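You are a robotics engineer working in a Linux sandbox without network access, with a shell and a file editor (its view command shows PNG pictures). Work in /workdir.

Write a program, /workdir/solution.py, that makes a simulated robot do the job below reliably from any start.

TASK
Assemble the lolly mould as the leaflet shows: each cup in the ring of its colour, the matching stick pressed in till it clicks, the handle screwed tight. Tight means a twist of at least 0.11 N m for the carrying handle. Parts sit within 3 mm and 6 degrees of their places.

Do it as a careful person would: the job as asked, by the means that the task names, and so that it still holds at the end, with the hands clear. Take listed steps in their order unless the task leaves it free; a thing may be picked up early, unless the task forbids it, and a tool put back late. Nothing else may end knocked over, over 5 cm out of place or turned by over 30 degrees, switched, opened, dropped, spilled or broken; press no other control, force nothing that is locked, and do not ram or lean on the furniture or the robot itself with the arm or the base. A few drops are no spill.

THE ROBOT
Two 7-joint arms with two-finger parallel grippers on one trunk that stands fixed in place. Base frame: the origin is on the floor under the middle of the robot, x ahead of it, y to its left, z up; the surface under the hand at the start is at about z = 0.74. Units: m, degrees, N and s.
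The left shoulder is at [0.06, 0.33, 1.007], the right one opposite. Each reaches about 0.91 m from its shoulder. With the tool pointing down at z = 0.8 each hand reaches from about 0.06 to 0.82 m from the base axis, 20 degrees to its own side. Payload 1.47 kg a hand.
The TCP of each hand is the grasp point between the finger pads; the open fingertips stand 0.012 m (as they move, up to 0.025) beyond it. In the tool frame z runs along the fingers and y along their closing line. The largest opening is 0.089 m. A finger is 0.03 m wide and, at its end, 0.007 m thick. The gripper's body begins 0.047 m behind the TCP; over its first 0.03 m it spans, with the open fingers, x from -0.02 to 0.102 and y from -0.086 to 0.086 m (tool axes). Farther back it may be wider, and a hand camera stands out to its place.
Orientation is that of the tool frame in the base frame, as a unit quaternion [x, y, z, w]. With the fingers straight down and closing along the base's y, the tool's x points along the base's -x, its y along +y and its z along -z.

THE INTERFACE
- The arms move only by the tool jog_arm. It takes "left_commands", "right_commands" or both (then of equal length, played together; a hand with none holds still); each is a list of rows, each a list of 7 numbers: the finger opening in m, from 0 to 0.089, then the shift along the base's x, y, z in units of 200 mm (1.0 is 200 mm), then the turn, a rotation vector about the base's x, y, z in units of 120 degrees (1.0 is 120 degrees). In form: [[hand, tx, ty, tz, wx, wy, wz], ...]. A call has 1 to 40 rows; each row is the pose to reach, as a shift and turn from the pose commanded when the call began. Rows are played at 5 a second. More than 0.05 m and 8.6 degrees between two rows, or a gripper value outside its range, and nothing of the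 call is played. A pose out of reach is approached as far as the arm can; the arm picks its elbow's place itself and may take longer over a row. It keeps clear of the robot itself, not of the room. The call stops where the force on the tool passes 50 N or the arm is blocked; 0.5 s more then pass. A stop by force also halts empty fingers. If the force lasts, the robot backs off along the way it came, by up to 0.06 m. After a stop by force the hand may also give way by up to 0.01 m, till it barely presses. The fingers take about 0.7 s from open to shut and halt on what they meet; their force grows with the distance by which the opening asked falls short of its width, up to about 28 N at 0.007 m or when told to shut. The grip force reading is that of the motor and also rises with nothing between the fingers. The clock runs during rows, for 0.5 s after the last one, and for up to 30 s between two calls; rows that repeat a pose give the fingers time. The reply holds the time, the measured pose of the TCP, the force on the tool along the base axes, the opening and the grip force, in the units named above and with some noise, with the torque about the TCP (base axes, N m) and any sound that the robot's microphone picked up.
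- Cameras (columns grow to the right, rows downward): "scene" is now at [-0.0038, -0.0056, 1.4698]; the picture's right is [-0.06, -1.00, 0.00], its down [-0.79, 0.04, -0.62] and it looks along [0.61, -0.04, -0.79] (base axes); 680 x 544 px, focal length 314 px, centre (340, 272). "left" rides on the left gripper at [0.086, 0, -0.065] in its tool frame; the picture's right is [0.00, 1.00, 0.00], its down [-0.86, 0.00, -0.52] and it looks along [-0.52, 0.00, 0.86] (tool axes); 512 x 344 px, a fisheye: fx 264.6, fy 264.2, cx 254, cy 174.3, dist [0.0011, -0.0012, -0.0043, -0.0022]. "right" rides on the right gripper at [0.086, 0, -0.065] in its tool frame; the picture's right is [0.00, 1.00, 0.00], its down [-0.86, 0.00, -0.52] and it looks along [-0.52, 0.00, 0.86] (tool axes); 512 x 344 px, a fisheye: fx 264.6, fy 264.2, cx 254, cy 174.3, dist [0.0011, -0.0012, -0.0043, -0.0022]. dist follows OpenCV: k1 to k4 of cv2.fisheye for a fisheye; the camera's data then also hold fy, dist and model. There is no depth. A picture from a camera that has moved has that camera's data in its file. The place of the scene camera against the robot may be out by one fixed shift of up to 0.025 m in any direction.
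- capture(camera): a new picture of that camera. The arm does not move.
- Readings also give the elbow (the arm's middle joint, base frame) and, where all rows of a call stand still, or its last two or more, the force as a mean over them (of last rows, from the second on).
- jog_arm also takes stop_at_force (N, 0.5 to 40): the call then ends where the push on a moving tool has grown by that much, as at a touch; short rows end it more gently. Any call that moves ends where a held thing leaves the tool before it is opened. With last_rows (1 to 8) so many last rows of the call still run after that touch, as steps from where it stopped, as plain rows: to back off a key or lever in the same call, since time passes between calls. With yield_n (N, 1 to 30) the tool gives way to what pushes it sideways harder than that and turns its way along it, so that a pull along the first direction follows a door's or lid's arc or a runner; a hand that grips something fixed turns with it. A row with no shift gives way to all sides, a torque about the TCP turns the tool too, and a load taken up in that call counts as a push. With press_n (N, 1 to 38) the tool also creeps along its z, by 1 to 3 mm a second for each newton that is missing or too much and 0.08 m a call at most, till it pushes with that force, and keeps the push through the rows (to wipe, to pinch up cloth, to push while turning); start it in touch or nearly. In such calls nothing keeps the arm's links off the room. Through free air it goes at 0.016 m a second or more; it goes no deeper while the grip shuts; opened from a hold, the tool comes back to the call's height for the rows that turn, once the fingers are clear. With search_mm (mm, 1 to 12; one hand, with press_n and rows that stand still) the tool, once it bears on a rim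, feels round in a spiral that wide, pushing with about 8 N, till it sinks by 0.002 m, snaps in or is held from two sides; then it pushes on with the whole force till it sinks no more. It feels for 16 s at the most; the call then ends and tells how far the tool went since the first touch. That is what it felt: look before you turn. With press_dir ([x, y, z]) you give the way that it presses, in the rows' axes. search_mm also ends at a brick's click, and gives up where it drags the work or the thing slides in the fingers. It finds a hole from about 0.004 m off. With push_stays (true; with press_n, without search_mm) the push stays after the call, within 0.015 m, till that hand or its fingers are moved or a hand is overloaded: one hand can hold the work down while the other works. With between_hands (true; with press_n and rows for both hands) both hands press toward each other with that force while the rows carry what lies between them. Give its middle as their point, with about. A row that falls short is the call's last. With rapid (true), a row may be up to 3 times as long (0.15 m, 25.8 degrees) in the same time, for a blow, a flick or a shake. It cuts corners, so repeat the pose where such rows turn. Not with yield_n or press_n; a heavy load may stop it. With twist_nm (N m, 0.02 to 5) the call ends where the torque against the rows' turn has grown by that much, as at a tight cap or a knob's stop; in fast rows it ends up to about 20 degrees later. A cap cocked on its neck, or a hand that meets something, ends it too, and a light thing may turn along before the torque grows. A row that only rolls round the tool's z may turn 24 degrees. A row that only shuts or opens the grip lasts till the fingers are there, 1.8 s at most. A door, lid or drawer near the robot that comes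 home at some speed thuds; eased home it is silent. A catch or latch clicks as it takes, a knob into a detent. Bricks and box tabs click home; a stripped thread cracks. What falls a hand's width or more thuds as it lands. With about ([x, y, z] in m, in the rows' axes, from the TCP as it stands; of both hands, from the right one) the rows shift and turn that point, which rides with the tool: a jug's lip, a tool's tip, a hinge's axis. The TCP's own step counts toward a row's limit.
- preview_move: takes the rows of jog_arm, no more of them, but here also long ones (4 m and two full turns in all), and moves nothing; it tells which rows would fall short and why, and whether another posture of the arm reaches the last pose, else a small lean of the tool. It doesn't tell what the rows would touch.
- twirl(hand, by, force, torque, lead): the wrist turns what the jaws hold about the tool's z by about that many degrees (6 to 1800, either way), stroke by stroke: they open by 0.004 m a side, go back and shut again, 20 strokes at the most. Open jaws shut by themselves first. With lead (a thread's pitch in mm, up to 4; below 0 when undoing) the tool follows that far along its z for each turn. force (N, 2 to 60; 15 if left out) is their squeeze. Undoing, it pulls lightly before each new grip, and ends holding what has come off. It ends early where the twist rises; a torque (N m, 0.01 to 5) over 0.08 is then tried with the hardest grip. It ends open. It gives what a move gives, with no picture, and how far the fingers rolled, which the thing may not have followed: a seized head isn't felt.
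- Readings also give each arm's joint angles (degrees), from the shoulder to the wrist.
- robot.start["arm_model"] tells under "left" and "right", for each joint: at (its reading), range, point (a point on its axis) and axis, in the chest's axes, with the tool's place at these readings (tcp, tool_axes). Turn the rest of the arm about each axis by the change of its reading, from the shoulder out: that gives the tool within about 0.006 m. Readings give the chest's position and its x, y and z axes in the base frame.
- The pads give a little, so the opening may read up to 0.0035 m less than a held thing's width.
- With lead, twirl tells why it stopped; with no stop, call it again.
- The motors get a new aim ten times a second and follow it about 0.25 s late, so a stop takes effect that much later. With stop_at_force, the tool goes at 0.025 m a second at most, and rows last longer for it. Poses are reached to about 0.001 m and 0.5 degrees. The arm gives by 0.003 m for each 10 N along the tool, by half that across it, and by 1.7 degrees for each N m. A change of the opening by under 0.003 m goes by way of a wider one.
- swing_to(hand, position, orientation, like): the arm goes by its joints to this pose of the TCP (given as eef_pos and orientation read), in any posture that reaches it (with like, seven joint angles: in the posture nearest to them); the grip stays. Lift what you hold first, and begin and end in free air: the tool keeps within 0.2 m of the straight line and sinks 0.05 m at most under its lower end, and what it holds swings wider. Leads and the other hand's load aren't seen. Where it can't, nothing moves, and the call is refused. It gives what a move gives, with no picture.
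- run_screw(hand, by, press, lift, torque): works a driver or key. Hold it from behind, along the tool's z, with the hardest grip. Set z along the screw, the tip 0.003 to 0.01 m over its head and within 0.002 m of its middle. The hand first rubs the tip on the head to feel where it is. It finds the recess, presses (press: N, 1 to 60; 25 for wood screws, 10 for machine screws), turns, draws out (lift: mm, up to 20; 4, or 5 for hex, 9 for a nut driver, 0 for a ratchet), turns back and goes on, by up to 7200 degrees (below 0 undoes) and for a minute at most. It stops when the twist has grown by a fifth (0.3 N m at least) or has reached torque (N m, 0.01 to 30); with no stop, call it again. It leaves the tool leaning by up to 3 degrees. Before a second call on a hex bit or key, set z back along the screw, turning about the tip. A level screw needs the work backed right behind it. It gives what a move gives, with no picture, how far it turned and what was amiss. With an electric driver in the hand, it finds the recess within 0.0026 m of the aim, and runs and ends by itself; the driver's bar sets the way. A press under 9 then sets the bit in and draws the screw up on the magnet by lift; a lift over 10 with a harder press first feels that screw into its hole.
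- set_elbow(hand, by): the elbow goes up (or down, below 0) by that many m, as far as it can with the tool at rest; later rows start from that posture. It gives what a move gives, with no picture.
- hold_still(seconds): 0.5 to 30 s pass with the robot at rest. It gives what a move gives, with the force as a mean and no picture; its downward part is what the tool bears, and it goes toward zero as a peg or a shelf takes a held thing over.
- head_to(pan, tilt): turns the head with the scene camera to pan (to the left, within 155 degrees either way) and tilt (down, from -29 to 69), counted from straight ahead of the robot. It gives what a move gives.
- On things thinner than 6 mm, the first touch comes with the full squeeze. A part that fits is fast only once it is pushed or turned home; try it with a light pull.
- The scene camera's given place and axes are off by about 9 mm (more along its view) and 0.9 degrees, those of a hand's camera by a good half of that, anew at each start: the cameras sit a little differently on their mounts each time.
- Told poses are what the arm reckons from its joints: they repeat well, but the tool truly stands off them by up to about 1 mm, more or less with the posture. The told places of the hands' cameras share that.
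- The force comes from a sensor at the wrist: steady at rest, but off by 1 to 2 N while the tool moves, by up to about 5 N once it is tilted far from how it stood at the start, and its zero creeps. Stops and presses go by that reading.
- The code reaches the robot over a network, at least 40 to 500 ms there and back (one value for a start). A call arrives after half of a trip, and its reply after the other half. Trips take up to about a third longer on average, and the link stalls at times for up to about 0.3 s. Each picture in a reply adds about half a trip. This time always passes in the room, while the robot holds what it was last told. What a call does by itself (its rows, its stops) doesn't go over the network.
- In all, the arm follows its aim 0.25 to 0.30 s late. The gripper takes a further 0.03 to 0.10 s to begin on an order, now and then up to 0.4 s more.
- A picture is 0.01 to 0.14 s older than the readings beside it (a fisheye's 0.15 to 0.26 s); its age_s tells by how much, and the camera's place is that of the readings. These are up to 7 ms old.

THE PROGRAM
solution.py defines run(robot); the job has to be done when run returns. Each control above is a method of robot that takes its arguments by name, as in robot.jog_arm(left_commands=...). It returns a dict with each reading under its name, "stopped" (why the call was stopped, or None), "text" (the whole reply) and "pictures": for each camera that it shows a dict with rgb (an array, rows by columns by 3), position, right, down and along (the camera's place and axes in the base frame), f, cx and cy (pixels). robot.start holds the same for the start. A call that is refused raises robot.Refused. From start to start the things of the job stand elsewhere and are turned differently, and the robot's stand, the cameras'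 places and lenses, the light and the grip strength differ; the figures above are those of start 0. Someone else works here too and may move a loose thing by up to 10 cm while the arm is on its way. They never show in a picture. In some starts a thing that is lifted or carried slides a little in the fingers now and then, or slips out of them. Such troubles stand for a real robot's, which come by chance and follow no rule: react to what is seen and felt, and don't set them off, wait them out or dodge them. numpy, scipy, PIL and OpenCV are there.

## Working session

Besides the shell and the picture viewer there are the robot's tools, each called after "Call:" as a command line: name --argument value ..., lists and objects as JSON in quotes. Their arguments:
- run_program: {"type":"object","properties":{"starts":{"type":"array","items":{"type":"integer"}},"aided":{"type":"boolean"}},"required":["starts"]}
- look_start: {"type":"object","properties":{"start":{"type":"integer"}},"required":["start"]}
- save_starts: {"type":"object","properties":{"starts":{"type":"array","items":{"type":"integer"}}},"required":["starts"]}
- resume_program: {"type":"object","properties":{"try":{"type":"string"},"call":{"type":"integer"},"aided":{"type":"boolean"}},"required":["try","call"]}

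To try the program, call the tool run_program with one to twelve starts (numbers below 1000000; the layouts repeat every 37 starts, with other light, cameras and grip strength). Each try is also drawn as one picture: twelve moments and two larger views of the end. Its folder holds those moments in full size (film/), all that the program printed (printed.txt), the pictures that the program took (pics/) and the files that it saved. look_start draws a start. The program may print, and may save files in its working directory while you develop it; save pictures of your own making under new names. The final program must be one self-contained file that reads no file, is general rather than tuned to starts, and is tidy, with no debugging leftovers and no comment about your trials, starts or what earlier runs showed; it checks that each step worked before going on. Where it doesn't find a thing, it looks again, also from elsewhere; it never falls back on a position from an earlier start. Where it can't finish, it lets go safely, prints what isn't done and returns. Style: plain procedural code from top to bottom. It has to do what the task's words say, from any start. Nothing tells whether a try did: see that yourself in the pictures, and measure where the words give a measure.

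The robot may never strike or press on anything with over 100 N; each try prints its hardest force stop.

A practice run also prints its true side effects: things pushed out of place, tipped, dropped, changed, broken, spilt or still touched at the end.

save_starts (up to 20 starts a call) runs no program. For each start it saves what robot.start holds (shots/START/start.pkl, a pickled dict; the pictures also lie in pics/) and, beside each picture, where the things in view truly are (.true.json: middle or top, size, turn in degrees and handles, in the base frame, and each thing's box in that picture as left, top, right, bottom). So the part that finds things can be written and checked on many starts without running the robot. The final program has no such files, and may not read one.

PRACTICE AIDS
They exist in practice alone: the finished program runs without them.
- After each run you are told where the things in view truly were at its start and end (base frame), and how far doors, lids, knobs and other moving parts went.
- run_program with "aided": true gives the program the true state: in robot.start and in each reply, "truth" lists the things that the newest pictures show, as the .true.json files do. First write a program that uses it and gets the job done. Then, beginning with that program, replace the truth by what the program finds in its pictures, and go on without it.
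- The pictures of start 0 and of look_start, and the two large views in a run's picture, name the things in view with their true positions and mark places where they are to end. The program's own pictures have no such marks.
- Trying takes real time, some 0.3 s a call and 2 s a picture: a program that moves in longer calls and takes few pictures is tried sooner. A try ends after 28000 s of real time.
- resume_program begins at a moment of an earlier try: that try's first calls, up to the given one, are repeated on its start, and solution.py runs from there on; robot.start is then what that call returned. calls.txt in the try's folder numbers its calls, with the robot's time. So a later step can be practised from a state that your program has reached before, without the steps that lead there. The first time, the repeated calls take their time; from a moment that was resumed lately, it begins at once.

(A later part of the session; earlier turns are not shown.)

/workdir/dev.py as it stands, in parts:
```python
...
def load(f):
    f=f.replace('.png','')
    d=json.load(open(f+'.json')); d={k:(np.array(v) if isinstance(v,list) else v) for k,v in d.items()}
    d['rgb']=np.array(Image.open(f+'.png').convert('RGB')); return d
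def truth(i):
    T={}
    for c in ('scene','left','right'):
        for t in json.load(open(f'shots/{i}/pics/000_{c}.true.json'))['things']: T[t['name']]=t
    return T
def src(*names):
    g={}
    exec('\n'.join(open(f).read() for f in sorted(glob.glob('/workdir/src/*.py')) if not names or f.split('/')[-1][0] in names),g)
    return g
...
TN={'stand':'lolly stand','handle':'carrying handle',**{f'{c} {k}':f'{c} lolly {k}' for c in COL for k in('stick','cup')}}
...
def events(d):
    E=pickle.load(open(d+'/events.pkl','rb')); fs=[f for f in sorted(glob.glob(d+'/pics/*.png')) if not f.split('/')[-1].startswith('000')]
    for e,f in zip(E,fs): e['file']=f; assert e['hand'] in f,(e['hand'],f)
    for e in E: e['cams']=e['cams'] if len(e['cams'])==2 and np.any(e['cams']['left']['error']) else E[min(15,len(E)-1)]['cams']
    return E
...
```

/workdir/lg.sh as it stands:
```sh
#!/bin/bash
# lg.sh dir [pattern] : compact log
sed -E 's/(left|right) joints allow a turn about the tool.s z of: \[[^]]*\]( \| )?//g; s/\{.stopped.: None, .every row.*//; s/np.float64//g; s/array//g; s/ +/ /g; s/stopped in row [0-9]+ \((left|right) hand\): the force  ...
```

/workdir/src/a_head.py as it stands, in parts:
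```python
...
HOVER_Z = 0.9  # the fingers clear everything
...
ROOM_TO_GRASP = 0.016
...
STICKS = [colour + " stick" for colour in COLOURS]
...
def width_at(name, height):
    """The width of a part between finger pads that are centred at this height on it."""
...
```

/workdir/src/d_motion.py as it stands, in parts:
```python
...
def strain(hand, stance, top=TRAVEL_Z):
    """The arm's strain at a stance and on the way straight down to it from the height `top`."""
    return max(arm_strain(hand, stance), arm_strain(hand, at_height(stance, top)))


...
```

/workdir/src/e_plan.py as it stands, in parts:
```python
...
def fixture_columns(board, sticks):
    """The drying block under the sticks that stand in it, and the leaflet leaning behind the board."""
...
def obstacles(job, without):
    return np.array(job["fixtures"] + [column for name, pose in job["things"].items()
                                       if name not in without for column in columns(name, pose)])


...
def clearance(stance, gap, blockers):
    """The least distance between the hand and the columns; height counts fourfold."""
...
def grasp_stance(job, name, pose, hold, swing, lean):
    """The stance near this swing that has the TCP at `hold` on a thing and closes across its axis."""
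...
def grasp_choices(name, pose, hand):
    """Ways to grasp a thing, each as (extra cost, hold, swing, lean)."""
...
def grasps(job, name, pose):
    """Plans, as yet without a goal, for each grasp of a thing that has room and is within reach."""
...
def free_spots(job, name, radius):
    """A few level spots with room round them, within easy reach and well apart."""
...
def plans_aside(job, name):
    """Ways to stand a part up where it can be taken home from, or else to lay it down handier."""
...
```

```bash
cd /workdir; cat > loads.py <<'E'
import sys,re,glob
for d in sys.argv[1:]:
    for l in open(d+'/log.txt'):
        if l.startswith('LOAD'):
            m=re.search(r'LOAD (.*) like (\S+) (\S+) moved \[(.*?)\].*ERR(\(old\))? \[(.*?)\] ttilt (\S+) \| prior(\(old\))? +\[(.*?)\]',l)
            if not m: print(l); continue
            mv=[float(x) for x in m[4].split()]; e=[float(x) for x in m[6].split()]; p=[float(x) for x in m[9].split()]
            t=re.search(r'tilt (\S+)',l)[1]
            if (max(map(abs,e))>1.8 and not m[5]) or any(mv): print(d[-7:],m[1],m[2],m[3],'moved',mv,'err',e,'prior',p,'tilt',t,m[7],m[5] or '')
E
python loads.py runs/011_*
```

```text
_start0 blue cup 0.25 0.75 moved [-1.4, 0.4, -4.2] err [-2.0, -0.3, -0.4] prior [-0.6, -0.0, -4.6] tilt 0.6 0 
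_start0 blue cup 0.58 0.64 moved [0.0, 0.0, 0.0] err [-2.4, -0.7, -0.7] prior [-2.4, -0.7, -0.7] tilt 0.3 0 
_start0 blue cup 0.64 0.64 moved [0.0, 0.0, 0.0] err [-2.3, 0.0, -0.9] prior [-2.3, 0.0, -0.9] tilt 0.9 1 
_start0 purple cup 0.55 0.62 moved [0.0, 0.0, 0.0] err [-1.9, -0.7, -0.8] prior [-1.9, -0.7, -0.8] tilt 0.4 0 
_start0 green cup 0.68 0.71 moved [0.0, 0.0, 0.0] err [-1.9, -0.1, -1.1] prior [-1.9, -0.1, -1.1] tilt 0.1 0 
_start0 green stick 0.82 0.84 moved [0.0, 0.0, 0.0] err [-1.9, -0.8, -0.2] prior [-1.9, -0.8, -0.2] tilt 0.3 0 
_start1 orange cup 0.41 0.58 moved [0.0, 0.0, 0.0] err [1.7, -0.6, -2.4] prior [1.7, -0.6, -2.4] tilt 0.6 1 
_start1 red cup 0.9 0.92 moved [0.0, 0.0, 0.0] err [-1.9, -1.6, -0.9] prior [-1.9, -1.6, -0.9] tilt 0.6 2 
_start1 red cup 0.8 0.83 moved [0.0, 0.0, 0.0] err [-2.2, -1.6, -0.7] prior [-2.2, -1.6, -0.7] tilt 0.1 1 
_start1 orange stick 0.43 0.72 moved [-1.8, 1.3, 0.5] err [-0.7, -1.9, -0.7] prior [0.2, 0.0, 0.1] tilt 6.6 0 
_start1 orange stick 0.39 0.38 moved [0.0, 0.0, 0.0] err [0.1, -2.0, -1.0] prior [0.1, -2.0, -1.0] tilt 1.6 6 
start12 blue cup 0.72 0.72 moved [0.0, 0.0, 0.0] err [-1.9, -0.4, -1.0] prior [-1.9, -0.4, -1.0] tilt 0.4 0 
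start13 yellow cup 0.66 0.91 moved [11.6, -0.7, 5.1] err [0.3, 5.9, 1.1] prior [0.4, -0.6, -1.2] tilt 8.2 1 
start13 yellow cup 0.43 0.76 moved [-14.6, -0.2, -6.0] err [0.1, -2.1, -1.4] prior [0.5, 6.3, 0.8] tilt 10.6 8 
start17 orange cup 0.62 0.66 moved [0.0, 0.0, 0.0] err [-0.8, -2.2, -1.4] prior [-0.8, -2.2, -1.4] tilt 0.4 1 
start17 yellow cup 0.91 0.91 moved [0.0, 0.0, 0.0] err [-1.9, -1.7, -1.0] prior [-1.9, -1.7, -1.0] tilt 0.2 1 
start17 yellow cup 0.76 0.77 moved [0.0, 0.0, 0.0] err [-2.0, -1.2, -1.3] prior [-2.0, -1.2, -1.3] tilt 0.1 0 
start17 purple stick 0.85 0.85 moved [0.0, 0.0, 0.0] err [-1.9, -1.1, 0.2] prior [-1.9, -1.1, 0.2] tilt 0.3 0 
start18 purple cup 0.49 0.76 moved [12.6, -0.9, 3.9] err [6.2, -1.2, 2.4] prior [0.7, -0.5, -1.1] tilt 10.2 0 
start18 purple cup 0.32 0.87 moved [-14.2, 0.5, -6.1] err [-0.9, -0.7, 0.6] prior [6.8, -1.2, 2.0] tilt 10.9 10 
start19 orange stick 0.45 0.45 moved [0.0, 0.0, 0.0] err [0.4, -2.1, -1.0] prior [0.4, -2.1, -1.0] tilt 0.4 1 
_start2 red cup 0.53 0.69 moved [0.0, 0.0, 0.0] err [-0.4, 2.2, -1.3] prior [-0.4, 2.2, -1.3] tilt 0.3 1 
start23 yellow cup 0.62 0.68 moved [0.0, 0.0, 0.0] err [-0.8, 2.1, -0.5] prior [-0.8, 2.1, -0.5] tilt 0.1 0 
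start23 red cup 0.91 0.92 moved [0.0, 0.0, 0.0] err [-2.9, 1.4, 1.0] prior [-2.9, 1.4, 1.0] tilt 0.1 3 
start23 red cup 0.79 0.79 moved [0.0, 0.0, 0.0] err [-2.3, 1.6, 0.9] prior [-2.3, 1.6, 0.9] tilt 0.2 3 
start23 blue cup 0.74 0.94 moved [0.0, 0.0, 0.0] err [2.5, 0.9, -3.0] prior [2.5, 0.9, -3.0] tilt 6.3 5 
_start7 red cup 0.73 0.73 moved [0.0, 0.0, 0.0] err [-2.2, -0.4, 0.2] prior [-2.2, -0.4, 0.2] tilt 0.2 0 
_start7 orange cup 0.45 0.56 moved [0.0, 0.0, 0.0] err [-2.6, -0.6, -0.5] prior [-2.6, -0.6, -0.5] tilt 0.3 0 
_start7 orange cup 0.6 0.61 moved [0.0, 0.0, 0.0] err [-2.5, -0.5, -0.4] prior [-2.5, -0.5, -0.4] tilt 0.3 0 
_start7 purple cup 0.68 0.71 moved [0.0, 0.0, 0.0] err [-0.2, 0.2, -2.0] prior [-0.2, 0.2, -2.0] tilt 0.5 0 
_start7 green cup 0.89 0.91 moved [0.0, 0.0, 0.0] err [-2.2, 1.1, 1.6] prior [-2.2, 1.1, 1.6] tilt 1.4 2 
_start7 green cup 0.55 0.56 moved [0.0, 0.0, 0.0] err [-2.6, 0.8, 1.0] prior [-2.6, 0.8, 1.0] tilt 0.1 1 
_start7 blue cup 0.9 0.9 moved [0.0, 0.0, 0.0] err [-2.2, 0.7, 2.0] prior [-2.2, 0.7, 2.0] tilt 0.4 1 
_start7 orange stick 0.41 0.7 moved [-1.9, 0.5, 1.8] err [-3.0, -0.8, -0.9] prior [-1.7, -0.0, 1.3] tilt 3.3 1 
_start7 orange stick 0.42 0.36 moved [0.0, 0.0, 0.0] err [-3.1, -0.8, -2.0] prior [-3.1, -0.8, -2.0] tilt 0.8 3 
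_start8 red cup 0.65 0.65 moved [0.0, 0.0, 0.0] err [-2.3, 1.1, -0.8] prior [-2.3, 1.1, -0.8] tilt 0.2 0 
_start8 red cup 0.72 0.71 moved [0.0, 0.0, 0.0] err [-2.5, 1.0, -1.4] prior [-2.5, 1.0, -1.4] tilt 0.3 0 
_start8 yellow cup 0.65 0.64 moved [0.0, 0.0, 0.0] err [-1.9, 1.1, -0.8] prior [-1.9, 1.1, -0.8] tilt 0.1 0 
_start8 orange cup 0.44 0.5 moved [0.0, 0.0, 0.0] err [-1.9, -0.2, 0.2] prior [-1.9, -0.2, 0.2] tilt 86.3 87 
_start8 orange cup 0.89 0.89 moved [0.0, 0.0, 0.0] err [-2.0, 1.3, 0.8] prior [-2.0, 1.3, 0.8] tilt 0.2 2 
_start8 green stick 0.22 0.47 moved [-2.1, -0.8, -0.5] err [-2.5, -0.3, -0.8] prior [-0.2, -0.1, -0.9] tilt 6.1 0 
```

```bash
cd /workdir; ./lg.sh runs/011_start0 . 220 | grep -B32 -A8 "SETBACK" | grep -v pic | cut -c1-230
```

```text
 find purple cup 0.81 [0.7679 0.1841 0.7478]
 find handle 0.66 [ 0.4579 -0.1336 0.7401]
SURVEY cams {'left': ([-2.6, -2.2, 0.2, 5. , 4.2, -1.6]), 'right': ([ 3.4, 6.6, 9.1, -2.9, 4.5, -6.5])} board [ 0.6395 -0.03 0.748 ] 0.0 [0.641, -0.03, 0.744] -90.0
 stand [ 0.6357 -0.0202 0.7865] tilt 0.0 ERR [-1.3 -0.2 -0.5] ttilt 0
 red stick [ 0.6696 -0.2234 0.8101] tilt 0.0 ERR [-1.4 -0.4 0.1] ttilt 0
 orange stick [ 0.5498 -0.2871 0.8101] tilt 0.0 ERR [-1.2 -0.1 0.1] ttilt 0
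 yellow stick [ 0.5498 -0.2235 0.8103] tilt 0.0 ERR [-1.2 -0.5 0.3] ttilt 0
 green stick [ 0.6099 -0.287 0.81 ] tilt 0.0 ERR [-1.1 -0. 0. ] ttilt 0
 blue stick [ 0.6098 -0.2231 0.8103] tilt 0.0 ERR [-1.2 -0.1 0.3] ttilt 0
 purple stick [ 0.67 -0.287 0.8101] tilt 0.1 ERR [-1. 0. 0.1] ttilt 0
 red cup [0.4845 0.2466 0.788 ] tilt 0.0 ERR [-1.5 -0.4 -1. ] ttilt 0
 orange cup [0.4248 0.0004 0.78 ] tilt 0.0 ERR [-2.2 -0.6 -0. ] ttilt 0
 yellow cup [ 0.799 -0.0442 0.7879] tilt 0.1 ERR [-1. -0.2 -0.1] ttilt 0
 green cup [0.7717 0.2924 0.788 ] tilt 0.0 ERR [-1.3 -0.6 -1. ] ttilt 0
 blue cup [0.5908 0.1336 0.7878] tilt 0.0 ERR [-1.2 -0.4 -0.2] ttilt 0
 purple cup [0.7679 0.1841 0.7878] tilt 0.0 ERR [-1.1 0.1 -1.2] ttilt 0
 handle [ 0.4579 -0.1335 0.7941] tilt 0.0 ERR [-1.1 -0.5 0.1] ttilt 0
 #31 t102 r n11 p[0.4904, -0.2657, 1.0225] F[0.0, 0.1, 0.3] T0.0 g0.0888 e1.30 j[7, -12, 0, 122, 3, 66, -33] 
 #32 t105 r n11 p[0.3295, -0.5999, 1.0501] F[0.1, 0.2, -0.1] T0.01 g0.0888 e1.30 j[-20, -20, -21, 122, -7, 77, 7] 
 #33 preview ['left_commands'] every row is in reach
PLAN 1330 {'cost': (0.04), 'name': 'blue cup', 'hand': 'left', 'grasp': ([ 0.5908, 0.1336, 0.8301, -20.3064, 0. ]), 'hold': (0.08230754929587052), 'misfits': 0, 'place': ([ 0.5793, -0.0406, 0.8383, -20.515 , 0.0108]), 
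 #34 t110 l n20 p[0.5911, 0.1334, 0.9] F[0.1, -0.6, 0.1] T0.0 g0.0508 e1.26 j[19, 22, 1, 99, 0, 59, 0] 
TRACK blue cup 0.75 [0.5904 0.1334 0.7877] tilt 0.0 ERR [-1.6 -0.6 -0.3] ttilt 0
 #36 t112 l n2 p[0.5909, 0.1331, 0.8714] F[0.1, -0.4, 0.3] T0.0 g0.0508 e1.26 j[19, 24, 1, 102, -1, 54, 1] 
 #37 t115 l n10 sf5 p[0.5893, 0.1335, 0.8281] F[0.1, -0.3, 0.0] T0.0 g0.0508 e1.24 j[19, 27, 1, 104, -1, 49, 1] 
 #38 t116 l n2 p[0.5894, 0.1336, 0.8284] F[-0.1, -0.3, 0.3] T0.02 g0.0352 e1.24 j[19, 27, 1, 104, -1, 49, 1] 
 #39 t118 l n4 p[0.5891, 0.1338, 0.8886] F[0.3, 0.0, -0.1] T0.0 g0.0352 e1.26 j[19, 22, 1, 101, -1, 57, 0] 
 #40 t121 l n11 p[0.5802, -0.0406, 1.0001] F[0.0, -0.4, -0.1] T0.01 g0.0344 e1.22 j[32, 36, 6, 62, -4, 82, 17] 
LOAD blue cup like 0.25 0.75 moved [-1.4 0.4 -4.2] axis [-0. 0.01 -1. ] [ 0.58 -0.0413 0.9636] tilt 0.6 ERR [-2. -0.3 -0.4] ttilt 0 | prior [-0.6 -0. -4.6] ttilt 0
TSTAND 0.74 [ 0.6354 -0.0204 0.7865] tilt 0.0 ERR [-1.6 -0.4 -0.5] ttilt 0 yaw 79.8 -100.0
SETBACK the blue cup can't be put in the way it is held now last like 0.7498276059296061 sup 0.7437200484256903
WORK [] cpu 45
PLAN 0 None
 #42 preview ['left_commands'] every row is in reach
PLAN 3 {'cost': (5.0), 'name': 'blue cup', 'hand': 'left', 'grasp': ([ 0.5802, -0.0406, 1.0001, -20.2816, 0.1128]), 'hold': (0.08230754929587052), 'misfits': 1, 'place': ([ 0.5402, 0.1404, 0.8245, -21.5953, -0.0064]), 
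 #43 t125 l n8 p[0.54, 0.1402, 0.9998] F[0.3, -0.5, -0.2] T0.01 g0.0344 e1.29 j[19, 8, 3, 102, 0, 70, 0] 
LOAD blue cup like 0.58 0.64 moved [0. 0. 0.] axis [-0. 0.01 -1. ] [0.5396 0.1393 0.9633] tilt 0.3 ERR [-2.4 -0.7 -0.7] ttilt 0 | prior [-2.4 -0.7 -0.7] ttilt 0
AIM [ 0.5402 0.1404 0.8245 -21.5953 -0.0064]
```

```bash
cd /workdir; for s in 1 19; do ./lg.sh runs/011_start$s . 220 | grep -B12 -A1 "SETBACK.*slipped" | grep -v pic ; done; ./lg.sh runs/011_start23 . 220 | grep -B12 -A1 "SETBACK.*slipped" | grep -v pic | head -26
```

```text
 #304 t723 r n2 p[0.6895, -0.0068, 0.8708] F[-0.1, -0.1, 0.1] T0.01 g0.0244 e1.18 j[0, 46, 38, 81, -38, 45, 20] 
 #305 t724 r n4 p[0.689, -0.0065, 0.9206] F[-0.5, 0.3, -0.2] T-0.02 g0.0244 e1.19 j[0, 43, 40, 78, -34, 51, 18] 
WORK ['blue cup', 'blue stick', 'green cup', 'green stick', 'orange cup', 'orange stick', 'purple cup', 'red cup', 'yellow cup', 'yellow stick'] cpu 117
 #306 preview ['right_commands'] every row is in reach
PLAN 192 {'cost': (0.89), 'name': 'purple stick', 'hand': 'right', 'grasp': ([ 0.7151, -0.2528, 0.8509, 36.7261, 24. ]), 'hold': (0.04092563618771929), 'misfits': 0, 'place': ([ 0.6702, 0.0945, 0.8719, 34.824 , 24.028 ])
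 #307 t729 r n15 p[0.7154, -0.2532, 0.9112] F[0.1, 0.0, 0.2] T0.01 g0.0316 e1.22 j[-37, 37, 50, 98, -22, 37, -20] 
TRACK purple stick 0.89 [ 0.7154 -0.2535 0.8101] tilt 0.1 ERR [ 1.4 -0.5 0.1] ttilt 0
 #309 t730 r n2 p[0.7162, -0.2528, 0.8909] F[-0.6, 0.7, 0.7] T-0.05 g0.0316 e1.21 j[-36, 39, 48, 98, -24, 35, -20] 
 #310 t733 r n9 sf5 p[0.7143, -0.2542, 0.8507] F[-0.4, 0.2, 0.4] T-0.02 g0.0316 e1.20 j[-34, 42, 44, 100, -26, 30, -18] 
 #311 t735 r n2 p[0.7143, -0.2541, 0.851] F[-0.1, 0.5, 0.7] T-0.01 g0.0152 e1.20 j[-34, 42, 44, 100, -26, 30, -18] 
 #312 t736 r n4 p[0.7148, -0.2545, 0.9112] F[0.0, 0.6, 0.6] T-0.02 g0.0 e1.22 j[-37, 36, 48, 98, -22, 37, -20] 
SETBACK the purple stick slipped out of the fingers last like 0.890404122560285 sup 0.890404122560285
WORK ['blue cup', 'blue stick', 'green cup', 'green stick', 'orange cup', 'orange stick', 'purple cup', 'red cup', 'yellow cup', 'yellow stick'] cpu 117
 #269 t539 r n2 p[0.592, 0.0467, 0.8712] F[0.5, -0.1, 0.4] T0.01 g0.0245 e1.22 j[16, 35, 25, 91, -24, 47, 30] 
 #270 t541 r n4 p[0.5909, 0.0474, 0.9151] F[0.2, -0.2, 0.5] T0.01 g0.0245 e1.23 j[15, 32, 27, 89, -21, 52, 28] 
WORK ['blue cup', 'blue stick', 'green cup', 'green stick', 'orange cup', 'purple cup', 'purple stick', 'red cup', 'red stick', 'yellow cup', 'yellow stick'] cpu 75
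 #271 preview ['right_commands'] every row is in reach
PLAN 240 {'cost': (0.36), 'name': 'orange stick', 'hand': 'right', 'grasp': ([ 0.5506, -0.2859, 0.8495, 50.1368, 12. ]), 'hold': (0.039557333983526274), 'misfits': 0, 'place': ([ 0.6376, 0.0094, 0.8706, 45.4393, 11.9851]
 #272 t545 r n18 p[0.5509, -0.2854, 0.9095] F[0.3, -0.1, 0.2] T0.01 g0.0317 e1.30 j[-16, 3, 18, 126, 11, 43, -56] 
TRACK orange stick 0.55 [ 0.5495 -0.2877 0.8099] tilt 0.0 ERR [-1.5 -0.7 -0.1] ttilt 0
 #274 t546 r n2 p[0.5497, -0.2882, 0.8888] F[0.4, 0.2, 0.4] T0.01 g0.0317 e1.29 j[-16, 5, 18, 127, 12, 40, -57] 
 #275 t549 r n9 sf5 p[0.5491, -0.2886, 0.8497] F[0.3, 0.1, 0.6] T0.0 g0.0317 e1.29 j[-15, 9, 18, 130, 11, 33, -57] 
 #276 t550 r n2 p[0.5491, -0.2886, 0.8497] F[0.3, 0.0, 0.6] T0.01 g0.0151 e1.29 j[-15, 9, 18, 130, 11, 33, -57] 
 #277 t552 r n4 p[0.5492, -0.2882, 0.9098] F[0.5, 0.1, 0.3] T0.0 g0.0 e1.30 j[-15, 3, 18, 126, 11, 44, -56] 
SETBACK the orange stick slipped out of the fingers last like 0.5511518200608129 sup 0.5511518200608129
WORK ['blue cup', 'blue stick', 'green cup', 'green stick', 'orange cup', 'purple cup', 'purple stick', 'red cup', 'red stick', 'yellow cup', 'yellow stick'] cpu 75
 #32 t102 r n11 p[0.4913, -0.2501, 1.023] F[-0.3, -0.7, -0.8] T0.01 g0.0887 e1.30 j[8, -12, 1, 121, 3, 65, -33] 
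 #33 t105 r n11 p[0.3299, -0.601, 1.0497] F[0.4, 0.2, -0.7] T0.0 g0.0887 e1.30 j[-21, -20, -21, 122, -7, 77, 7] 
 #34 preview ['left_commands'] every row is in reach
PLAN 1551 {'cost': (0.01), 'name': 'blue cup', 'hand': 'left', 'grasp': ([ 0.4334, 0.0877, 0.8221, -17.971 , 0. ]), 'hold': (0.08230754774575347), 'misfits': 0, 'place': ([ 0.5798, -0.0266, 0.8383, -19.4538, 0.0153]), 
 #35 t111 l n20 p[0.4323, 0.0883, 0.9] F[0.0, -0.6, -0.2] T0.01 g0.0508 e1.30 j[30, 0, 3, 129, 0, 51, 15] 
TRACK blue cup 0.75 [0.4339 0.0873 0.7797] tilt 0.0 ERR [-0.1 1.3 -0.3] ttilt 0
 #37 t112 l n2 p[0.4337, 0.0871, 0.8612] F[-0.3, -0.5, 0.0] T0.01 g0.0508 e1.30 j[30, 4, 3, 131, 0, 45, 16] 
 #38 t115 l n9 sf5 p[0.4344, 0.0874, 0.8227] F[-0.2, -0.4, -0.3] T0.0 g0.0508 e1.29 j[30, 9, 3, 133, -1, 38, 16] 
 #39 t116 l n2 p[0.4348, 0.0871, 0.823] F[-0.3, -0.5, -0.4] T0.02 g0.0353 e1.29 j[30, 9, 3, 132, 0, 39, 15] 
 #40 t118 l n4 p[0.4338, 0.0877, 0.8825] F[-0.2, -0.4, -0.6] T0.01 g0.0353 e1.30 j[30, 2, 3, 129, 0, 49, 15] 
 #41 t121 l n11 p[0.5803, -0.0269, 1.0] F[-0.1, -0.5, -0.2] T0.02 g0.0 e1.23 j[33, 33, 2, 66, -1, 80, 15] heard: thud
SETBACK the blue cup slipped out of the fingers last like 0.7469742808934825 sup 0.7469742808934825
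WORK [] cpu 32
--
 #137 t351 l n11 p[0.5342, 0.2384, 1.0216] F[-1.8, -0.3, -0.1] T0.03 g0.044 e1.31 j[2, -9, 8, 122, 4, 53, -8] 
 #138 t354 l n11 p[0.3302, 0.5997, 1.0496] F[-0.7, -0.2, 0.1] T0.01 g0.044 e1.30 j[-25, -20, -17, 122, -6, 77, 5] 
 #139 preview ['right_commands'] every row is in reach
PLAN 738 {'cost': (11.5), 'name': 'red cup', 'hand': 'right', 'grasp': ([ 0.3947, -0.0226, 0.7703, -11.8622, 40. ]), 'hold': 0.068, 'misfits': 0, 'place': ([ 0.3934, -0.0987, 0.8084, 5.7067, -48.2588]), 
 #140 t359 r n21 p[0.3941, -0.023, 0.8999] F[0.1, -0.1, 0.1] T-0.01 g0.0508 e1.18 j[-32, -56, 88, 143, 37, 30, 43] 
TRACK red cup 0.82 [ 0.4225 -0.029 0.7555] tilt 88.1 ERR [-0.5 1. -0.5] ttilt 87
 #142 t361 r n4 p[0.3956, -0.0216, 0.8098] F[0.3, 0.5, 0.2] T-0.06 g0.0508 e1.16 j[-43, -56, 107, 143, 44, 18, 48] 
 #143 t364 r n9 sf5 p[0.3951, -0.023, 0.7708] F[0.3, -0.1, 0.0] T-0.01 g0.0508 e1.15 j[-49, -57, 116, 142, 47, 12, 48] 
 #144 t365 r n2 p[0.3951, -0.0231, 0.7708] F[0.3, 0.1, 0.0] T-0.02 g0.0357 e1.15 j[-49, -57, 116, 142, 47, 12, 48] 
 #145 t366 r n4 p[0.3956, -0.0239, 0.8309] F[0.1, -0.2, 0.4] T0.0 g0.0357 e1.17 j[-40, -55, 102, 143, 42, 21, 47] 
 #146 t369 r n20 p[0.3957, -0.0274, 0.9999] F[0.3, -1.0, -0.9] T0.03 g0.0 e1.19 j[-27, -55, 70, 136, 29, 46, 40] stopped in row 7 (right hand): the held thing left the tool; the commanded pose is now the measured one
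SETBACK the red cup slipped out of the fingers last like 0.8193082470247792 sup 0.8193082470247792
```

```bash
cd /workdir; ./lg.sh runs/011_start8 . 260 | grep -B9 -A1 "SETBACK" | grep -v pic; for s in 7 18; do echo == $s; ./lg.sh runs/011_start$s . 260 | grep -B7 -A1 "SETBACK.*get there" | grep -v pic ; done; grep -h "orange cup" runs/011_start8/log.txt | grep -E "^    orange cup" 
```

```text
 #116 preview ['left_commands'] every row is in reach
PLAN 237 {'cost': (14.75), 'name': 'orange cup', 'hand': 'left', 'grasp': ([ 0.4076, 0.2942, 0.7755, -5.5485, -5. ]), 'hold': 0.068, 'misfits': 0, 'place': ([ 0.3366, -0.0121, 0.7769, -152.7263, -0.4875]), 
 #117 t251 l n21 p[0.4074, 0.2937, 0.9005] F[0.1, 0.3, 0.3] T-0.01 g0.0511 e1.30 j[18, -14, -12, 142, -3, 57, 3] 
TRACK orange cup 0.43 [0.3798 0.2965 0.7565] tilt 91.4 ERR [-3.2 1.5 0.5] ttilt 87
 #119 t252 l n4 p[0.4073, 0.2936, 0.8156] F[-0.3, 0.0, 0.3] T-0.01 g0.0511 e1.30 j[18, -4, -12, 148, -1, 40, 1] 
 #120 t255 l n10 sf5 p[0.4082, 0.2936, 0.775] F[-0.3, 0.2, 0.2] T-0.01 g0.0511 e1.30 j[18, 3, -12, 150, 1, 32, -1] 
 #121 t256 l n2 p[0.4082, 0.2937, 0.7751] F[0.0, 0.0, 0.1] T-0.02 g0.0296 e1.30 j[18, 3, -12, 150, 1, 32, -1] 
 #122 t258 l n2 p[0.4082, 0.2937, 0.7751] F[0.2, -0.1, 0.0] T0.0 g0.0514 e1.30 j[18, 3, -12, 150, 1, 32, -1] 
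SETBACK the fingers didn't close on the orange cup last like 0.430498563284532 sup 0.430498563284532
WORK ['blue cup', 'green cup', 'purple cup', 'red cup', 'yellow cup'] cpu 45
--
PLAN 0 None
 #180 t383 l n17 p[0.33, 0.5998, 1.0499] F[-0.2, -0.5, -0.1] T0.0 g0.0437 e1.29 j[3, -25, -39, 122, -16, 79, 15] 
 #181 preview ['right_commands'] every row is in reach
PLAN 366 {'cost': (7.17), 'name': 'orange cup', 'hand': 'right', 'grasp': ([ 0.4723, 0.1628, 0.7783, -6.1875, 40. ]), 'hold': 0.068, 'misfits': 0, 'place': ([ 0.4133, -0.0991, 0.8088, 4.0772, -46.6566]), 
 #182 t387 r n13 p[0.4224, -0.1049, 1.0178] F[-0.6, -0.8, -1.0] T0.06 g0.0507 e0.94 j[-77, -111, 43, 127, 79, 113, 0] 
 #183 t390 r n13 p[0.4726, 0.1627, 0.9029] F[-0.5, -0.8, -1.3] T0.09 g0.0507 e0.91 j[-71, -116, 59, 96, 96, 86, 28] 
TRACK orange cup 0.92 [0.5014 0.1618 0.7626] tilt 86.7 ERR [-0.6 1.8 -1.4] ttilt 87
 #185 t392 r n4 p[0.4732, 0.1644, 0.8964] F[0.1, -0.6, -0.8] T0.08 g0.0507 e0.90 j[-71, -116, 60, 96, 96, 85, 28] right hand out of reach, approached as far as the arm can: row 2 (row 2: the arm would meet the robot's body; short by 0.024 m and 0.0 degrees)
SETBACK the right hand didn't get there: out of reach last like 0.9209362583960058 sup 0.9209362583960058
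WORK ['blue cup', 'green cup', 'purple cup', 'red cup', 'yellow cup'] cpu 89
== 7
TRACK handle 0.77 [ 0.4759 -0.2623 0.751 ] tilt 83.9 ERR [-0.1 0.7 -1. ] ttilt 85
 #320 t702 l n4 p[0.4306, -0.253, 0.8103] F[-0.1, -0.3, 0.3] T0.04 g0.0452 e1.07 j[-64, -74, 115, 95, 47, 23, 36] 
 #321 t705 l n10 sf5 p[0.4289, -0.2515, 0.77] F[-0.3, 0.0, 0.2] T0.02 g0.0452 e1.05 j[-66, -78, 117, 94, 48, 21, 38] 
 #322 t706 l n2 p[0.4289, -0.2516, 0.7703] F[-0.1, 0.2, 0.1] T-0.01 g0.0296 e1.05 j[-66, -78, 117, 94, 48, 21, 38] 
 #323 t708 l n4 p[0.4288, -0.2512, 0.8301] F[0.2, -0.1, -0.5] T0.01 g0.0296 e1.08 j[-63, -72, 113, 96, 46, 25, 36] 
 #324 t712 l n14 p[0.5376, -0.1527, 0.9995] F[0.2, 0.1, -0.7] T0.0 g0.0296 e1.12 j[-118, -62, 115, 29, 50, 101, 76] 
 #325 t713 l n13 p[0.5494, -0.1408, 1.0001] F[-0.3, 0.1, -0.9] T-0.01 g0.0296 e1.11 j[-126, -63, 120, 22, 52, 104, 83] left hand out of reach, approached as far as the arm can: row 2 (row 2: the arm is stretched; short by 0.017 m and 7.0 degrees)
SETBACK the left hand didn't get there: out of reach last like 0.7679159199813054 sup 0.7679159199813054
WORK ['blue cup', 'blue stick', 'green cup', 'green stick', 'orange cup', 'orange stick', 'purple cup', 'purple stick', 'red cup', 'red stick', 'yellow cup', 'yellow stick'] cpu 127
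== 18
TRACK green cup 0.82 [0.7927 0.0898 0.7878] tilt 0.1 ERR [-0.3 -0.2 -1.2] ttilt 0
 #176 t376 l n2 p[0.7929, 0.0893, 0.8738] F[-0.1, 0.2, -0.2] T0.0 g0.0512 e1.11 j[161, -64, -126, 72, -40, 34, -19] 
 #177 t379 l n9 sf5 p[0.792, 0.0895, 0.8342] F[0.1, 0.1, 0.0] T0.0 g0.0512 e1.10 j[162, -66, -129, 74, -41, 29, -18] 
 #178 t381 l n2 p[0.7928, 0.09, 0.8346] F[0.0, 0.1, -0.1] T0.0 g0.036 e1.10 j[162, -66, -128, 74, -41, 29, -18] 
 #179 t382 l n4 p[0.792, 0.0897, 0.8948] F[0.0, -0.1, -0.2] T0.0 g0.036 e1.12 j[160, -62, -125, 73, -39, 35, -18] 
 #180 t385 l n11 p[0.7566, -0.0628, 0.9998] F[0.1, 0.1, -0.2] T-0.01 g0.036 e1.09 j[175, -73, -93, 54, -76, 61, 3] left hand out of reach, approached as far as the arm can: row 8 (row 8: joint 1 at its end (1 is at the shoulder); short by 0.041 m and 0.0 degre
SETBACK the left hand didn't get there: out of reach last like 0.8188090963963548 sup 0.8188090963963548
WORK ['blue cup', 'orange cup', 'purple cup', 'red cup', 'yellow cup'] cpu 78
    orange cup [0.3798 0.2969 0.7561] tilt 91.1 ERR [-3.2  1.9  0.1] ttilt 87
    orange cup [0.382  0.2986 0.7558] tilt 86.1 ERR [-0.   0.6 -0.2] ttilt 87
    orange cup [0.5012 0.1613 0.7629] tilt 87.8 ERR [-0.8  1.3 -1.1] ttilt 87
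```

```bash
cd /workdir; ./lg.sh runs/011_start18 'PLAN|preview|SETBACK|WORK|    handle| handle \[|find handle' 300 | tail -32; echo; ./lg.sh runs/011_start12 'PLAN|preview|SETBACK|yellow cup \[|find yellow cup' 250 | grep -B12 -A8 SETBACK
```

```text
PLAN 1169 {'cost': (0.34), 'name': 'red stick', 'hand': 'right', 'grasp': ([ 0.721 , -0.2728, 0.8498, 4.944 , 12. ]), 'hold': (0.039557332473821295), 'misfits': 0, 'place': ([ 0.6274, -0.1148, 0.8705, 5.7685, 12.0256]), 
WORK ['blue cup', 'green cup', 'orange cup', 'purple cup', 'red cup', 'red stick', 'yellow cup'] cpu 102
 #237 preview ['right_commands'] every row is in reach
PLAN 991 {'cost': (0.34), 'name': 'purple stick', 'hand': 'right', 'grasp': ([ 0.7211, -0.3368, 0.8497, -15.5841, 12. ]), 'hold': (0.0395573308088267), 'misfits': 0, 'place': ([ 0.662 , -0.1638, 0.8705, -14.5632, 12.027 ]), 
WORK ['blue cup', 'green cup', 'orange cup', 'purple cup', 'purple stick', 'red cup', 'red stick', 'yellow cup'] cpu 104
 #253 preview ['right_commands'] every row is in reach
PLAN 799 {'cost': (0.35), 'name': 'orange stick', 'hand': 'right', 'grasp': ([ 0.601 , -0.3367, 0.8496, 29.285 , 12. ]), 'hold': (0.03955732895723291), 'misfits': 0, 'place': ([ 0.6521, -0.0599, 0.8706, 24.5248, 12.0173]), 
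WORK ['blue cup', 'green cup', 'orange cup', 'orange stick', 'purple cup', 'purple stick', 'red cup', 'red stick', 'yellow cup'] cpu 106
 #269 preview ['right_commands'] every row is in reach
PLAN 560 {'cost': (0.35), 'name': 'blue stick', 'hand': 'right', 'grasp': ([ 0.6611, -0.2727, 0.8496, 5.4418, 12. ]), 'hold': (0.039557335312555564), 'misfits': 0, 'place': ([ 0.7216, -0.1586, 0.8706, -0.4773, 11.9978]), 
WORK ['blue cup', 'blue stick', 'green cup', 'orange cup', 'orange stick', 'purple cup', 'purple stick', 'red cup', 'red stick', 'yellow cup'] cpu 107
 #285 preview ['right_commands'] every row is in reach
PLAN 423 {'cost': (0.73), 'name': 'yellow stick', 'hand': 'right', 'grasp': ([ 0.6009, -0.2729, 0.8498, 21.0301, 12. ]), 'hold': (0.039557329074895314), 'misfits': 0, 'place': ([ 0.712 , -0.0544, 0.8706, 22.9107, 12.0375]), 
WORK ['blue cup', 'blue stick', 'green cup', 'orange cup', 'orange stick', 'purple cup', 'purple stick', 'red cup', 'red stick', 'yellow cup', 'yellow stick'] cpu 109
 #301 preview ['right_commands'] every row is in reach
PLAN 186 {'cost': (0.89), 'name': 'green stick', 'hand': 'right', 'grasp': ([ 0.661 , -0.3367, 0.851 , 44.3628, 24. ]), 'hold': (0.04092564708501327), 'misfits': 0, 'place': ([ 0.7467, -0.1044, 0.8719, 48.1902, 24.0109]), 
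WORK ['blue cup', 'blue stick', 'green cup', 'green stick', 'orange cup', 'orange stick', 'purple cup', 'purple stick', 'red cup', 'red stick', 'yellow cup', 'yellow stick'] cpu 110
PLAN 0 None
PLAN 0 None
SETBACK no way was found to bring in: handle last like 0.8566240031679992 sup 0.6119226610093952
WORK ['blue cup', 'blue stick', 'green cup', 'green stick', 'orange cup', 'orange stick', 'purple cup', 'purple stick', 'red cup', 'red stick', 'yellow cup', 'yellow stick'] cpu 110
 find handle 0.72 [ 0.8535 -0.3256 0.7485]
 handle [ 0.9006 -0.2994 0.7524] tilt 85.9 ERR [-0.4 0.6 1.4] ttilt 85
PLAN 0 None
PLAN 0 None
SETBACK no way was found to bring in: handle last like 0.7216196796615147 sup 0.7216196796615147
WORK ['blue cup', 'blue stick', 'green cup', 'green stick', 'orange cup', 'orange stick', 'purple cup', 'purple stick', 'red cup', 'red stick', 'yellow cup', 'yellow stick'] cpu 121
 find handle 0.7 [ 0.8533 -0.3254 0.7497]
 handle [ 0.9005 -0.2994 0.7521] tilt 87.5 ERR [-0.5 0.6 1.1] ttilt 85
PLAN 0 None
PLAN 0 None
SETBACK no way was found to bring in: handle last like 0.6956609975849172 sup 0.6956609975849172

PLAN 1121 {'cost': (0.36), 'name': 'red cup', 'hand': 'left', 'grasp': ([ 0.4886, -0.0009, 0.8327, -7.6686, 12. ]), 'hold': (0.08489504595981305), 'misfits': 0, 'place': ([ 0.6339, 0.0188, 0.8409, -13.4688, 11.9827]), 
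 #66 preview ['right_commands'] every row is in reach
PLAN 624 {'cost': (0.9), 'name': 'orange cup', 'hand': 'right', 'grasp': ([ 0.5414, 0.1709, 0.8342, 1.1285, 24. ]), 'hold': (0.08630708655912217), 'misfits': 0, 'place': ([ 0.685 , -0.0124, 0.8424, -3.0612, 23.9473]), 
 #84 preview ['left_commands'] every row is in reach
PLAN 317 {'cost': (0.91), 'name': 'green cup', 'hand': 'left', 'grasp': ([ 0.6466, 0.1187, 0.8342, -64.8129, 24. ]), 'hold': (0.08630709526049696), 'misfits': 0, 'place': ([ 0.6309, -0.1011, 0.8422, -67.0596, 24.001 ]), 
 #100 preview ['left_commands'] every row is in reach
PLAN 83 {'cost': (1.33), 'name': 'purple cup', 'hand': 'left', 'grasp': ([ 0.7603, 0.1701, 0.8341, -42.8595, 24. ]), 'hold': (0.08630709851130278), 'misfits': 0, 'place': ([ 0.5814, -0.0086, 0.8423, -108.0008, 24.0075]), 
PLAN 0 None
 #118 preview ['right_commands'] right hand would fall short: row 10, 11 (row 10: joint 7 at its end (1 is at the shoulder); short by 0.02 m and 51.0 degrees; another posture of the arm reaches the last pose)
 #119 preview ['right_commands'] right hand would fall short: row 10, 11 (row 10: the arm is stretched; short by 0.048 m and 129.0 degrees; another posture of the arm reaches the last pose)
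 #120 preview ['right_commands'] right hand would fall short: row 8, 9 (row 8: the arm is stretched; short by 0.053 m and 141.0 degrees; another posture of the arm reaches the last pose)
PLAN 33 None
SETBACK no way was found to bring in: yellow cup last like 0.7208922276459977 sup 0.5673526620709994
 find yellow cup 0.9 [ 0.7957 -0.1033 0.7548]
 yellow cup [ 0.8355 -0.0998 0.7558] tilt 88.6 ERR [-1.5 0.2 0.8] ttilt 87
PLAN 0 None
 #147 preview ['right_commands'] every row is in reach
PLAN 33 {'cost': (17.48), 'name': 'yellow cup', 'hand': 'right', 'grasp': ([ 0.8634, -0.0973, 0.7705, 5.0721, 35. ]), 'hold': 0.068, 'misfits': 0, 'place': ([ 0.3748, 0.1109, 0.771 , 156.6667, 37.0259]), 
PLAN 0 None
 #165 preview ['right_commands'] every row is in reach
PLAN 465 {'cost': (7.34), 'name': 'yellow cup', 'hand': 'right', 'grasp': ([ 0.3742, 0.1117, 0.7703, -23.2832, 40. ]), 'hold': 0.068, 'misfits': 0, 'place': ([ 0.3525, 0.0045, 0.8087, 19.6859, -46.8584]), 
```

```bash
cd /workdir; cat > moved.py <<'E'
import sys,pickle,numpy as np,json,glob
from dev import *
inv={v:k for k,v in TN.items()}
for d in sys.argv[1:]:
    E=pickle.load(open(d+'/events.pkl','rb')); last={}; touched=set()
    for f in glob.glob(d+'/pics/000_*.true.json'):
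        for t in json.load(open(f))['things']: last[t['name']]=(np.array(t['centre']),0)
    for e in E:
        if e['load']: touched.add(e['load']['name'])
        for n,t in e['T'].items():
            if t['n']!=e['n']: continue
            c=np.array(t['centre']); k=inv.get(n,n)
            if n in last and np.linalg.norm(c-last[n][0])>0.004 and k not in touched: print(d[-7:],k,last[n],'->',c,'pic',e['n'],'call',e['k'],'tilt',t['tilt'])
            last[n]=(c,e['n'])
E
python moved.py runs/011_* runs/010_* runs/009_*; ls runs/011_start0/pics | head -5
```

```text
_start1 stand (array([0.672, 0.027, 0.786]), 15) -> [0.652 0.037 0.786] pic 16 call 47 tilt 0
start14 stand (array([ 0.729, -0.006,  0.787]), 15) -> [ 0.649 -0.037  0.787] pic 16 call 46 tilt 0
start17 stand (array([ 0.457, -0.092,  0.785]), 15) -> [ 0.375 -0.092  0.778] pic 16 call 45 tilt 0
start18 stand (array([ 0.716, -0.089,  0.787]), 15) -> [ 0.687 -0.109  0.787] pic 16 call 43 tilt 0
_start2 stand (array([ 0.499, -0.065,  0.787]), 15) -> [ 0.559 -0.065  0.787] pic 16 call 42 tilt 0
start23 red cup (array([ 0.429, -0.007,  0.756]), 15) -> [ 0.423 -0.03   0.756] pic 16 call 45 tilt 87
start23 blue cup (array([0.434, 0.086, 0.78 ]), 15) -> [0.387 0.056 0.756] pic 16 call 45 tilt 87
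start23 red cup (array([ 0.423, -0.03 ,  0.756]), 42) -> [ 0.369 -0.014  0.756] pic 43 call 149 tilt 87
_start7 stand (array([ 0.722, -0.035,  0.787]), 15) -> [ 0.663 -0.057  0.787] pic 16 call 44 tilt 0
_start9 stand (array([0.627, 0.077, 0.787]), 23) -> [0.623 0.07  0.787] pic 24 call 85 tilt 0
000_left.json
000_left.png
000_right.json
000_right.png
000_scene.jsonTraceback (most recent call last):
  File "/workdir/moved.py", line 5, in <module>
    E=pickle.load(open(d+'/events.pkl','rb')); last={}; touched=set()
                  ~~~~^^^^^^^^^^^^^^^^^^^^^^
FileNotFoundError: [Errno 2] No such file or directory: 'runs/009_start1/events.pkl'
```

```bash
cd /workdir; cat p1.py; cat > p3.py <<'E'
from dev import *
import collections
G=src(); globals().update(G)
E=pickle.load(open('runs/011_start18/events.pkl','rb'))
e=E[-1]; e0=[x for x in E if 'red stick' in x['things'] and 'red stick' not in x['done']][1]
things=[x for x in E if 'handle' in x['things']][-1]['things']
job={'things':things,'board':e['board'],'load':None,'done':e['done'],'fixtures':fixture_columns(e['board'],[e0['things'][n] for n in STICKS]),'setbacks':collections.Counter()}
pose=things['handle']; print(pose)
bl=obstacles(job,['handle'])
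for hand in ['right']:
  for cost,hold,swing,lean in grasp_choices('handle',pose,hand):
    g=grasp_stance(job,'handle',pose,hold,swing,lean)
    s=strain(hand,g,HOVER_Z)
    if s<np.inf: print(hand,hold,g,round(s,2),round(clearance(g,width_at('handle',hold)+ROOM_TO_GRASP,bl),4))
print(free_spots(job,'handle',.05),free_spots(job,'handle',.015))
print(len(grasps(job,'handle',pose)),len(plans_aside(job,'handle')))
E
python p3.py
```

```text
from dev import *
import time,sys,collections
globals().update(G:=src('a','b','c','d','e'))
np.set_printoptions(precision=3,suppress=True,linewidth=170)
TN={'stand':'lolly stand','handle':'carrying handle',**{f'{c} {k}':f'{c} lolly {k}' for c in COLOURS for k in('stick','cup')}}
MID={'stand':.0385,'cup':.04,'stick':0,'handle':.054}
G['take_turn']=lambda *a:0; G['can_visit']=lambda *a:True
BD={6:(.691,.02),7:(.691,-.03),11:(.692,.011),15:(.641,-.11),22:(.677,-.037)}
def jobfor(i):
    T=truth(i); th={}
    bc=np.array((T['white backdrop board']['centre'][:2] if 'white backdrop board' in T else BD[i]),float)
    board=(np.r_[bc,BOARD_Z],np.eye(3))
    for n,m in TN.items():
        if m not in T:
            if 'stick' in n:
                o={'r':(.035,.032),'b':(-.025,.032),'y':(-.085,.032),'p':(.035,-.032),'g':(-.025,-.032),'o':(-.085,-.032)}[n[0]]; th[n]=(np.r_[bc+(-.005,-.225)+o,.81],np.eye(3))
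            continue
        t=T[m]; c=np.array(t['centre']); A=spin(np.radians(t['yaw']+180)*UP)
        if t['tilt']>45:
            d=np.sign(c[0]-bc[0]); a=heading(t['yaw']+90); a*=np.sign(a[0])*d; A=axes_along(a+.07*UP)
        th[n]=(c-MID[kind_of(n)]*A[:,2],A)
    return dict(things=th,board=board,fixtures=fixture_columns(board,[th[s] for s in STICKS]),done=set(),load=None,setbacks=collections.Counter())
for i in map(int,sys.argv[1:]):
    job=jobfor(i); t0=time.time(); o=f'{i}:'; th=job['things']
    for grp in (CUPS,STICKS,['handle']):
        for _ in range(20):
            todo=[n for n in grp if n in th and n not in job['done']]
            if not todo: break
            s=stand_spot(job)
            if s is None: o+=' [nospot]'
            elif np.hypot(*(s-th['stand'][0])[:2])>.004:
                o+=f" [drag {((s-th['stand'][0])[:2]*100).round()}]"; th['stand']=(s,th['stand'][1])
                for n in job['done']: th[n]=home_pose(n,th['stand'])
            p=choose_plan(job,todo)
            if p is None: o+=f' FAIL{todo}'; break
            n=p['name']; th[n]=compose(tool_pose(p['place']),relative(tool_pose(p['grasp']),th[n]))
            if p['home']: job['done'].add(n)
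            elif p['goal'][1]: th[n]=at_rest(n,th[n],job['board'])
            if p['cost']>3.5 or not p['home']: o+=f" {n[0]}{kind_of(n)[0]}{p['hand'][0].upper()}{p['cost']:.1f}h{p['hold']*1000:.0f}({p['grasp'][3]-outward(p['hand'],p['grasp']):.0f},{p['grasp'][4]:.0f}>{p['place'][3]-outward(p['hand'],p['place']):.0f},{p['place'][4]:.0f})"+('' if p['home'] else f"@{p['goal'][0][:2]}")
    print(o,f'{time.time()-t0:.0f}s',flush=True)
(array([ 0.8533, -0.3259,  0.7472]), array([[-0.4894, -0.0656,  0.8696],
       [ 0.8721, -0.0378,  0.4879],
       [ 0.0009,  0.9971,  0.0757]]))
right 0.06 [ 0.9055 -0.2967  0.7695 29.2946 50.    ] 1.27 -0.034
right 0.06 [ 0.9055 -0.2967  0.7686 29.2946 55.    ] 1.63 -0.0392
right 0.025 [ 0.875  -0.3137  0.7791 29.2946 35.    ] 0.66 0.0005
right 0.025 [ 0.875  -0.3137  0.7788 29.2946 40.    ] 0.55 -0.0041
right 0.025 [ 0.875  -0.3137  0.7783 29.2946 45.    ] 0.55 -0.0216
right 0.025 [ 0.875  -0.3137  0.7775 29.2946 50.    ] 0.94 -0.0235
right 0.025 [ 0.875  -0.3137  0.7766 29.2946 55.    ] 1.19 -0.0369
[array([0.46, 0.  , 0.74]), array([ 0.46, -0.1 ,  0.74]), array([0.46, 0.1 , 0.74]), array([0.6  , 0.08 , 0.748]), array([ 0.4 , -0.18,  0.74])] [array([0.48, 0.  , 0.74]), array([ 0.42, -0.08,  0.74]), array([0.48, 0.1 , 0.74]), array([0.58 , 0.08 , 0.748]), array([ 0.48, -0.16,  0.74])]
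0 0
```

```bash
cd /workdir; python - <<'E'
from dev import *
for i in (0,18,12):
    T=truth(i)
    for n,t in T.items():
        if 'lolly stick' in n and i!=18 or 'cup' in n: continue
        print(i,n,t['centre'],t['size'],t['yaw'],t['tilt'])
E
ls shots
```

```text
0 lolly stand [0.637, -0.02, 0.787] [0.17, 0.17, 0.077] -100.0 0
0 carrying handle [0.459, -0.133, 0.794] [0.03, 0.03, 0.108] -175.0 0
0 drying block [0.636, -0.255, 0.779] [0.12, 0.224, 0.062] -90.0 0
0 white backdrop board [0.641, -0.03, 0.744] [0.74, 0.32, 0.008] -90.0 0
18 lolly stand [0.716, -0.089, 0.787] [0.17, 0.17, 0.077] 5.0 0
18 red lolly stick [0.721, -0.273, 0.81] [0.042, 0.042, 0.102] -90.0 0
18 orange lolly stick [0.601, -0.337, 0.81] [0.042, 0.042, 0.102] -90.0 0
18 yellow lolly stick [0.601, -0.273, 0.81] [0.042, 0.042, 0.102] -90.0 0
18 green lolly stick [0.661, -0.337, 0.81] [0.042, 0.042, 0.102] -90.0 0
18 blue lolly stick [0.661, -0.273, 0.81] [0.042, 0.042, 0.102] -90.0 0
18 purple lolly stick [0.721, -0.337, 0.81] [0.042, 0.042, 0.102] -90.0 0
18 carrying handle [0.901, -0.3, 0.751] [0.03, 0.03, 0.108] -58.0 85
18 white backdrop board [0.691, -0.08, 0.744] [0.74, 0.32, 0.008] -90.0 0
0
1
10
11
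12
13
14
15
16
17
18
19
2
20
21
22
23
24
3
4
5
6
7
8
9
  File "<stdin>", line 6, in <module>
KeyError: 'size'
```

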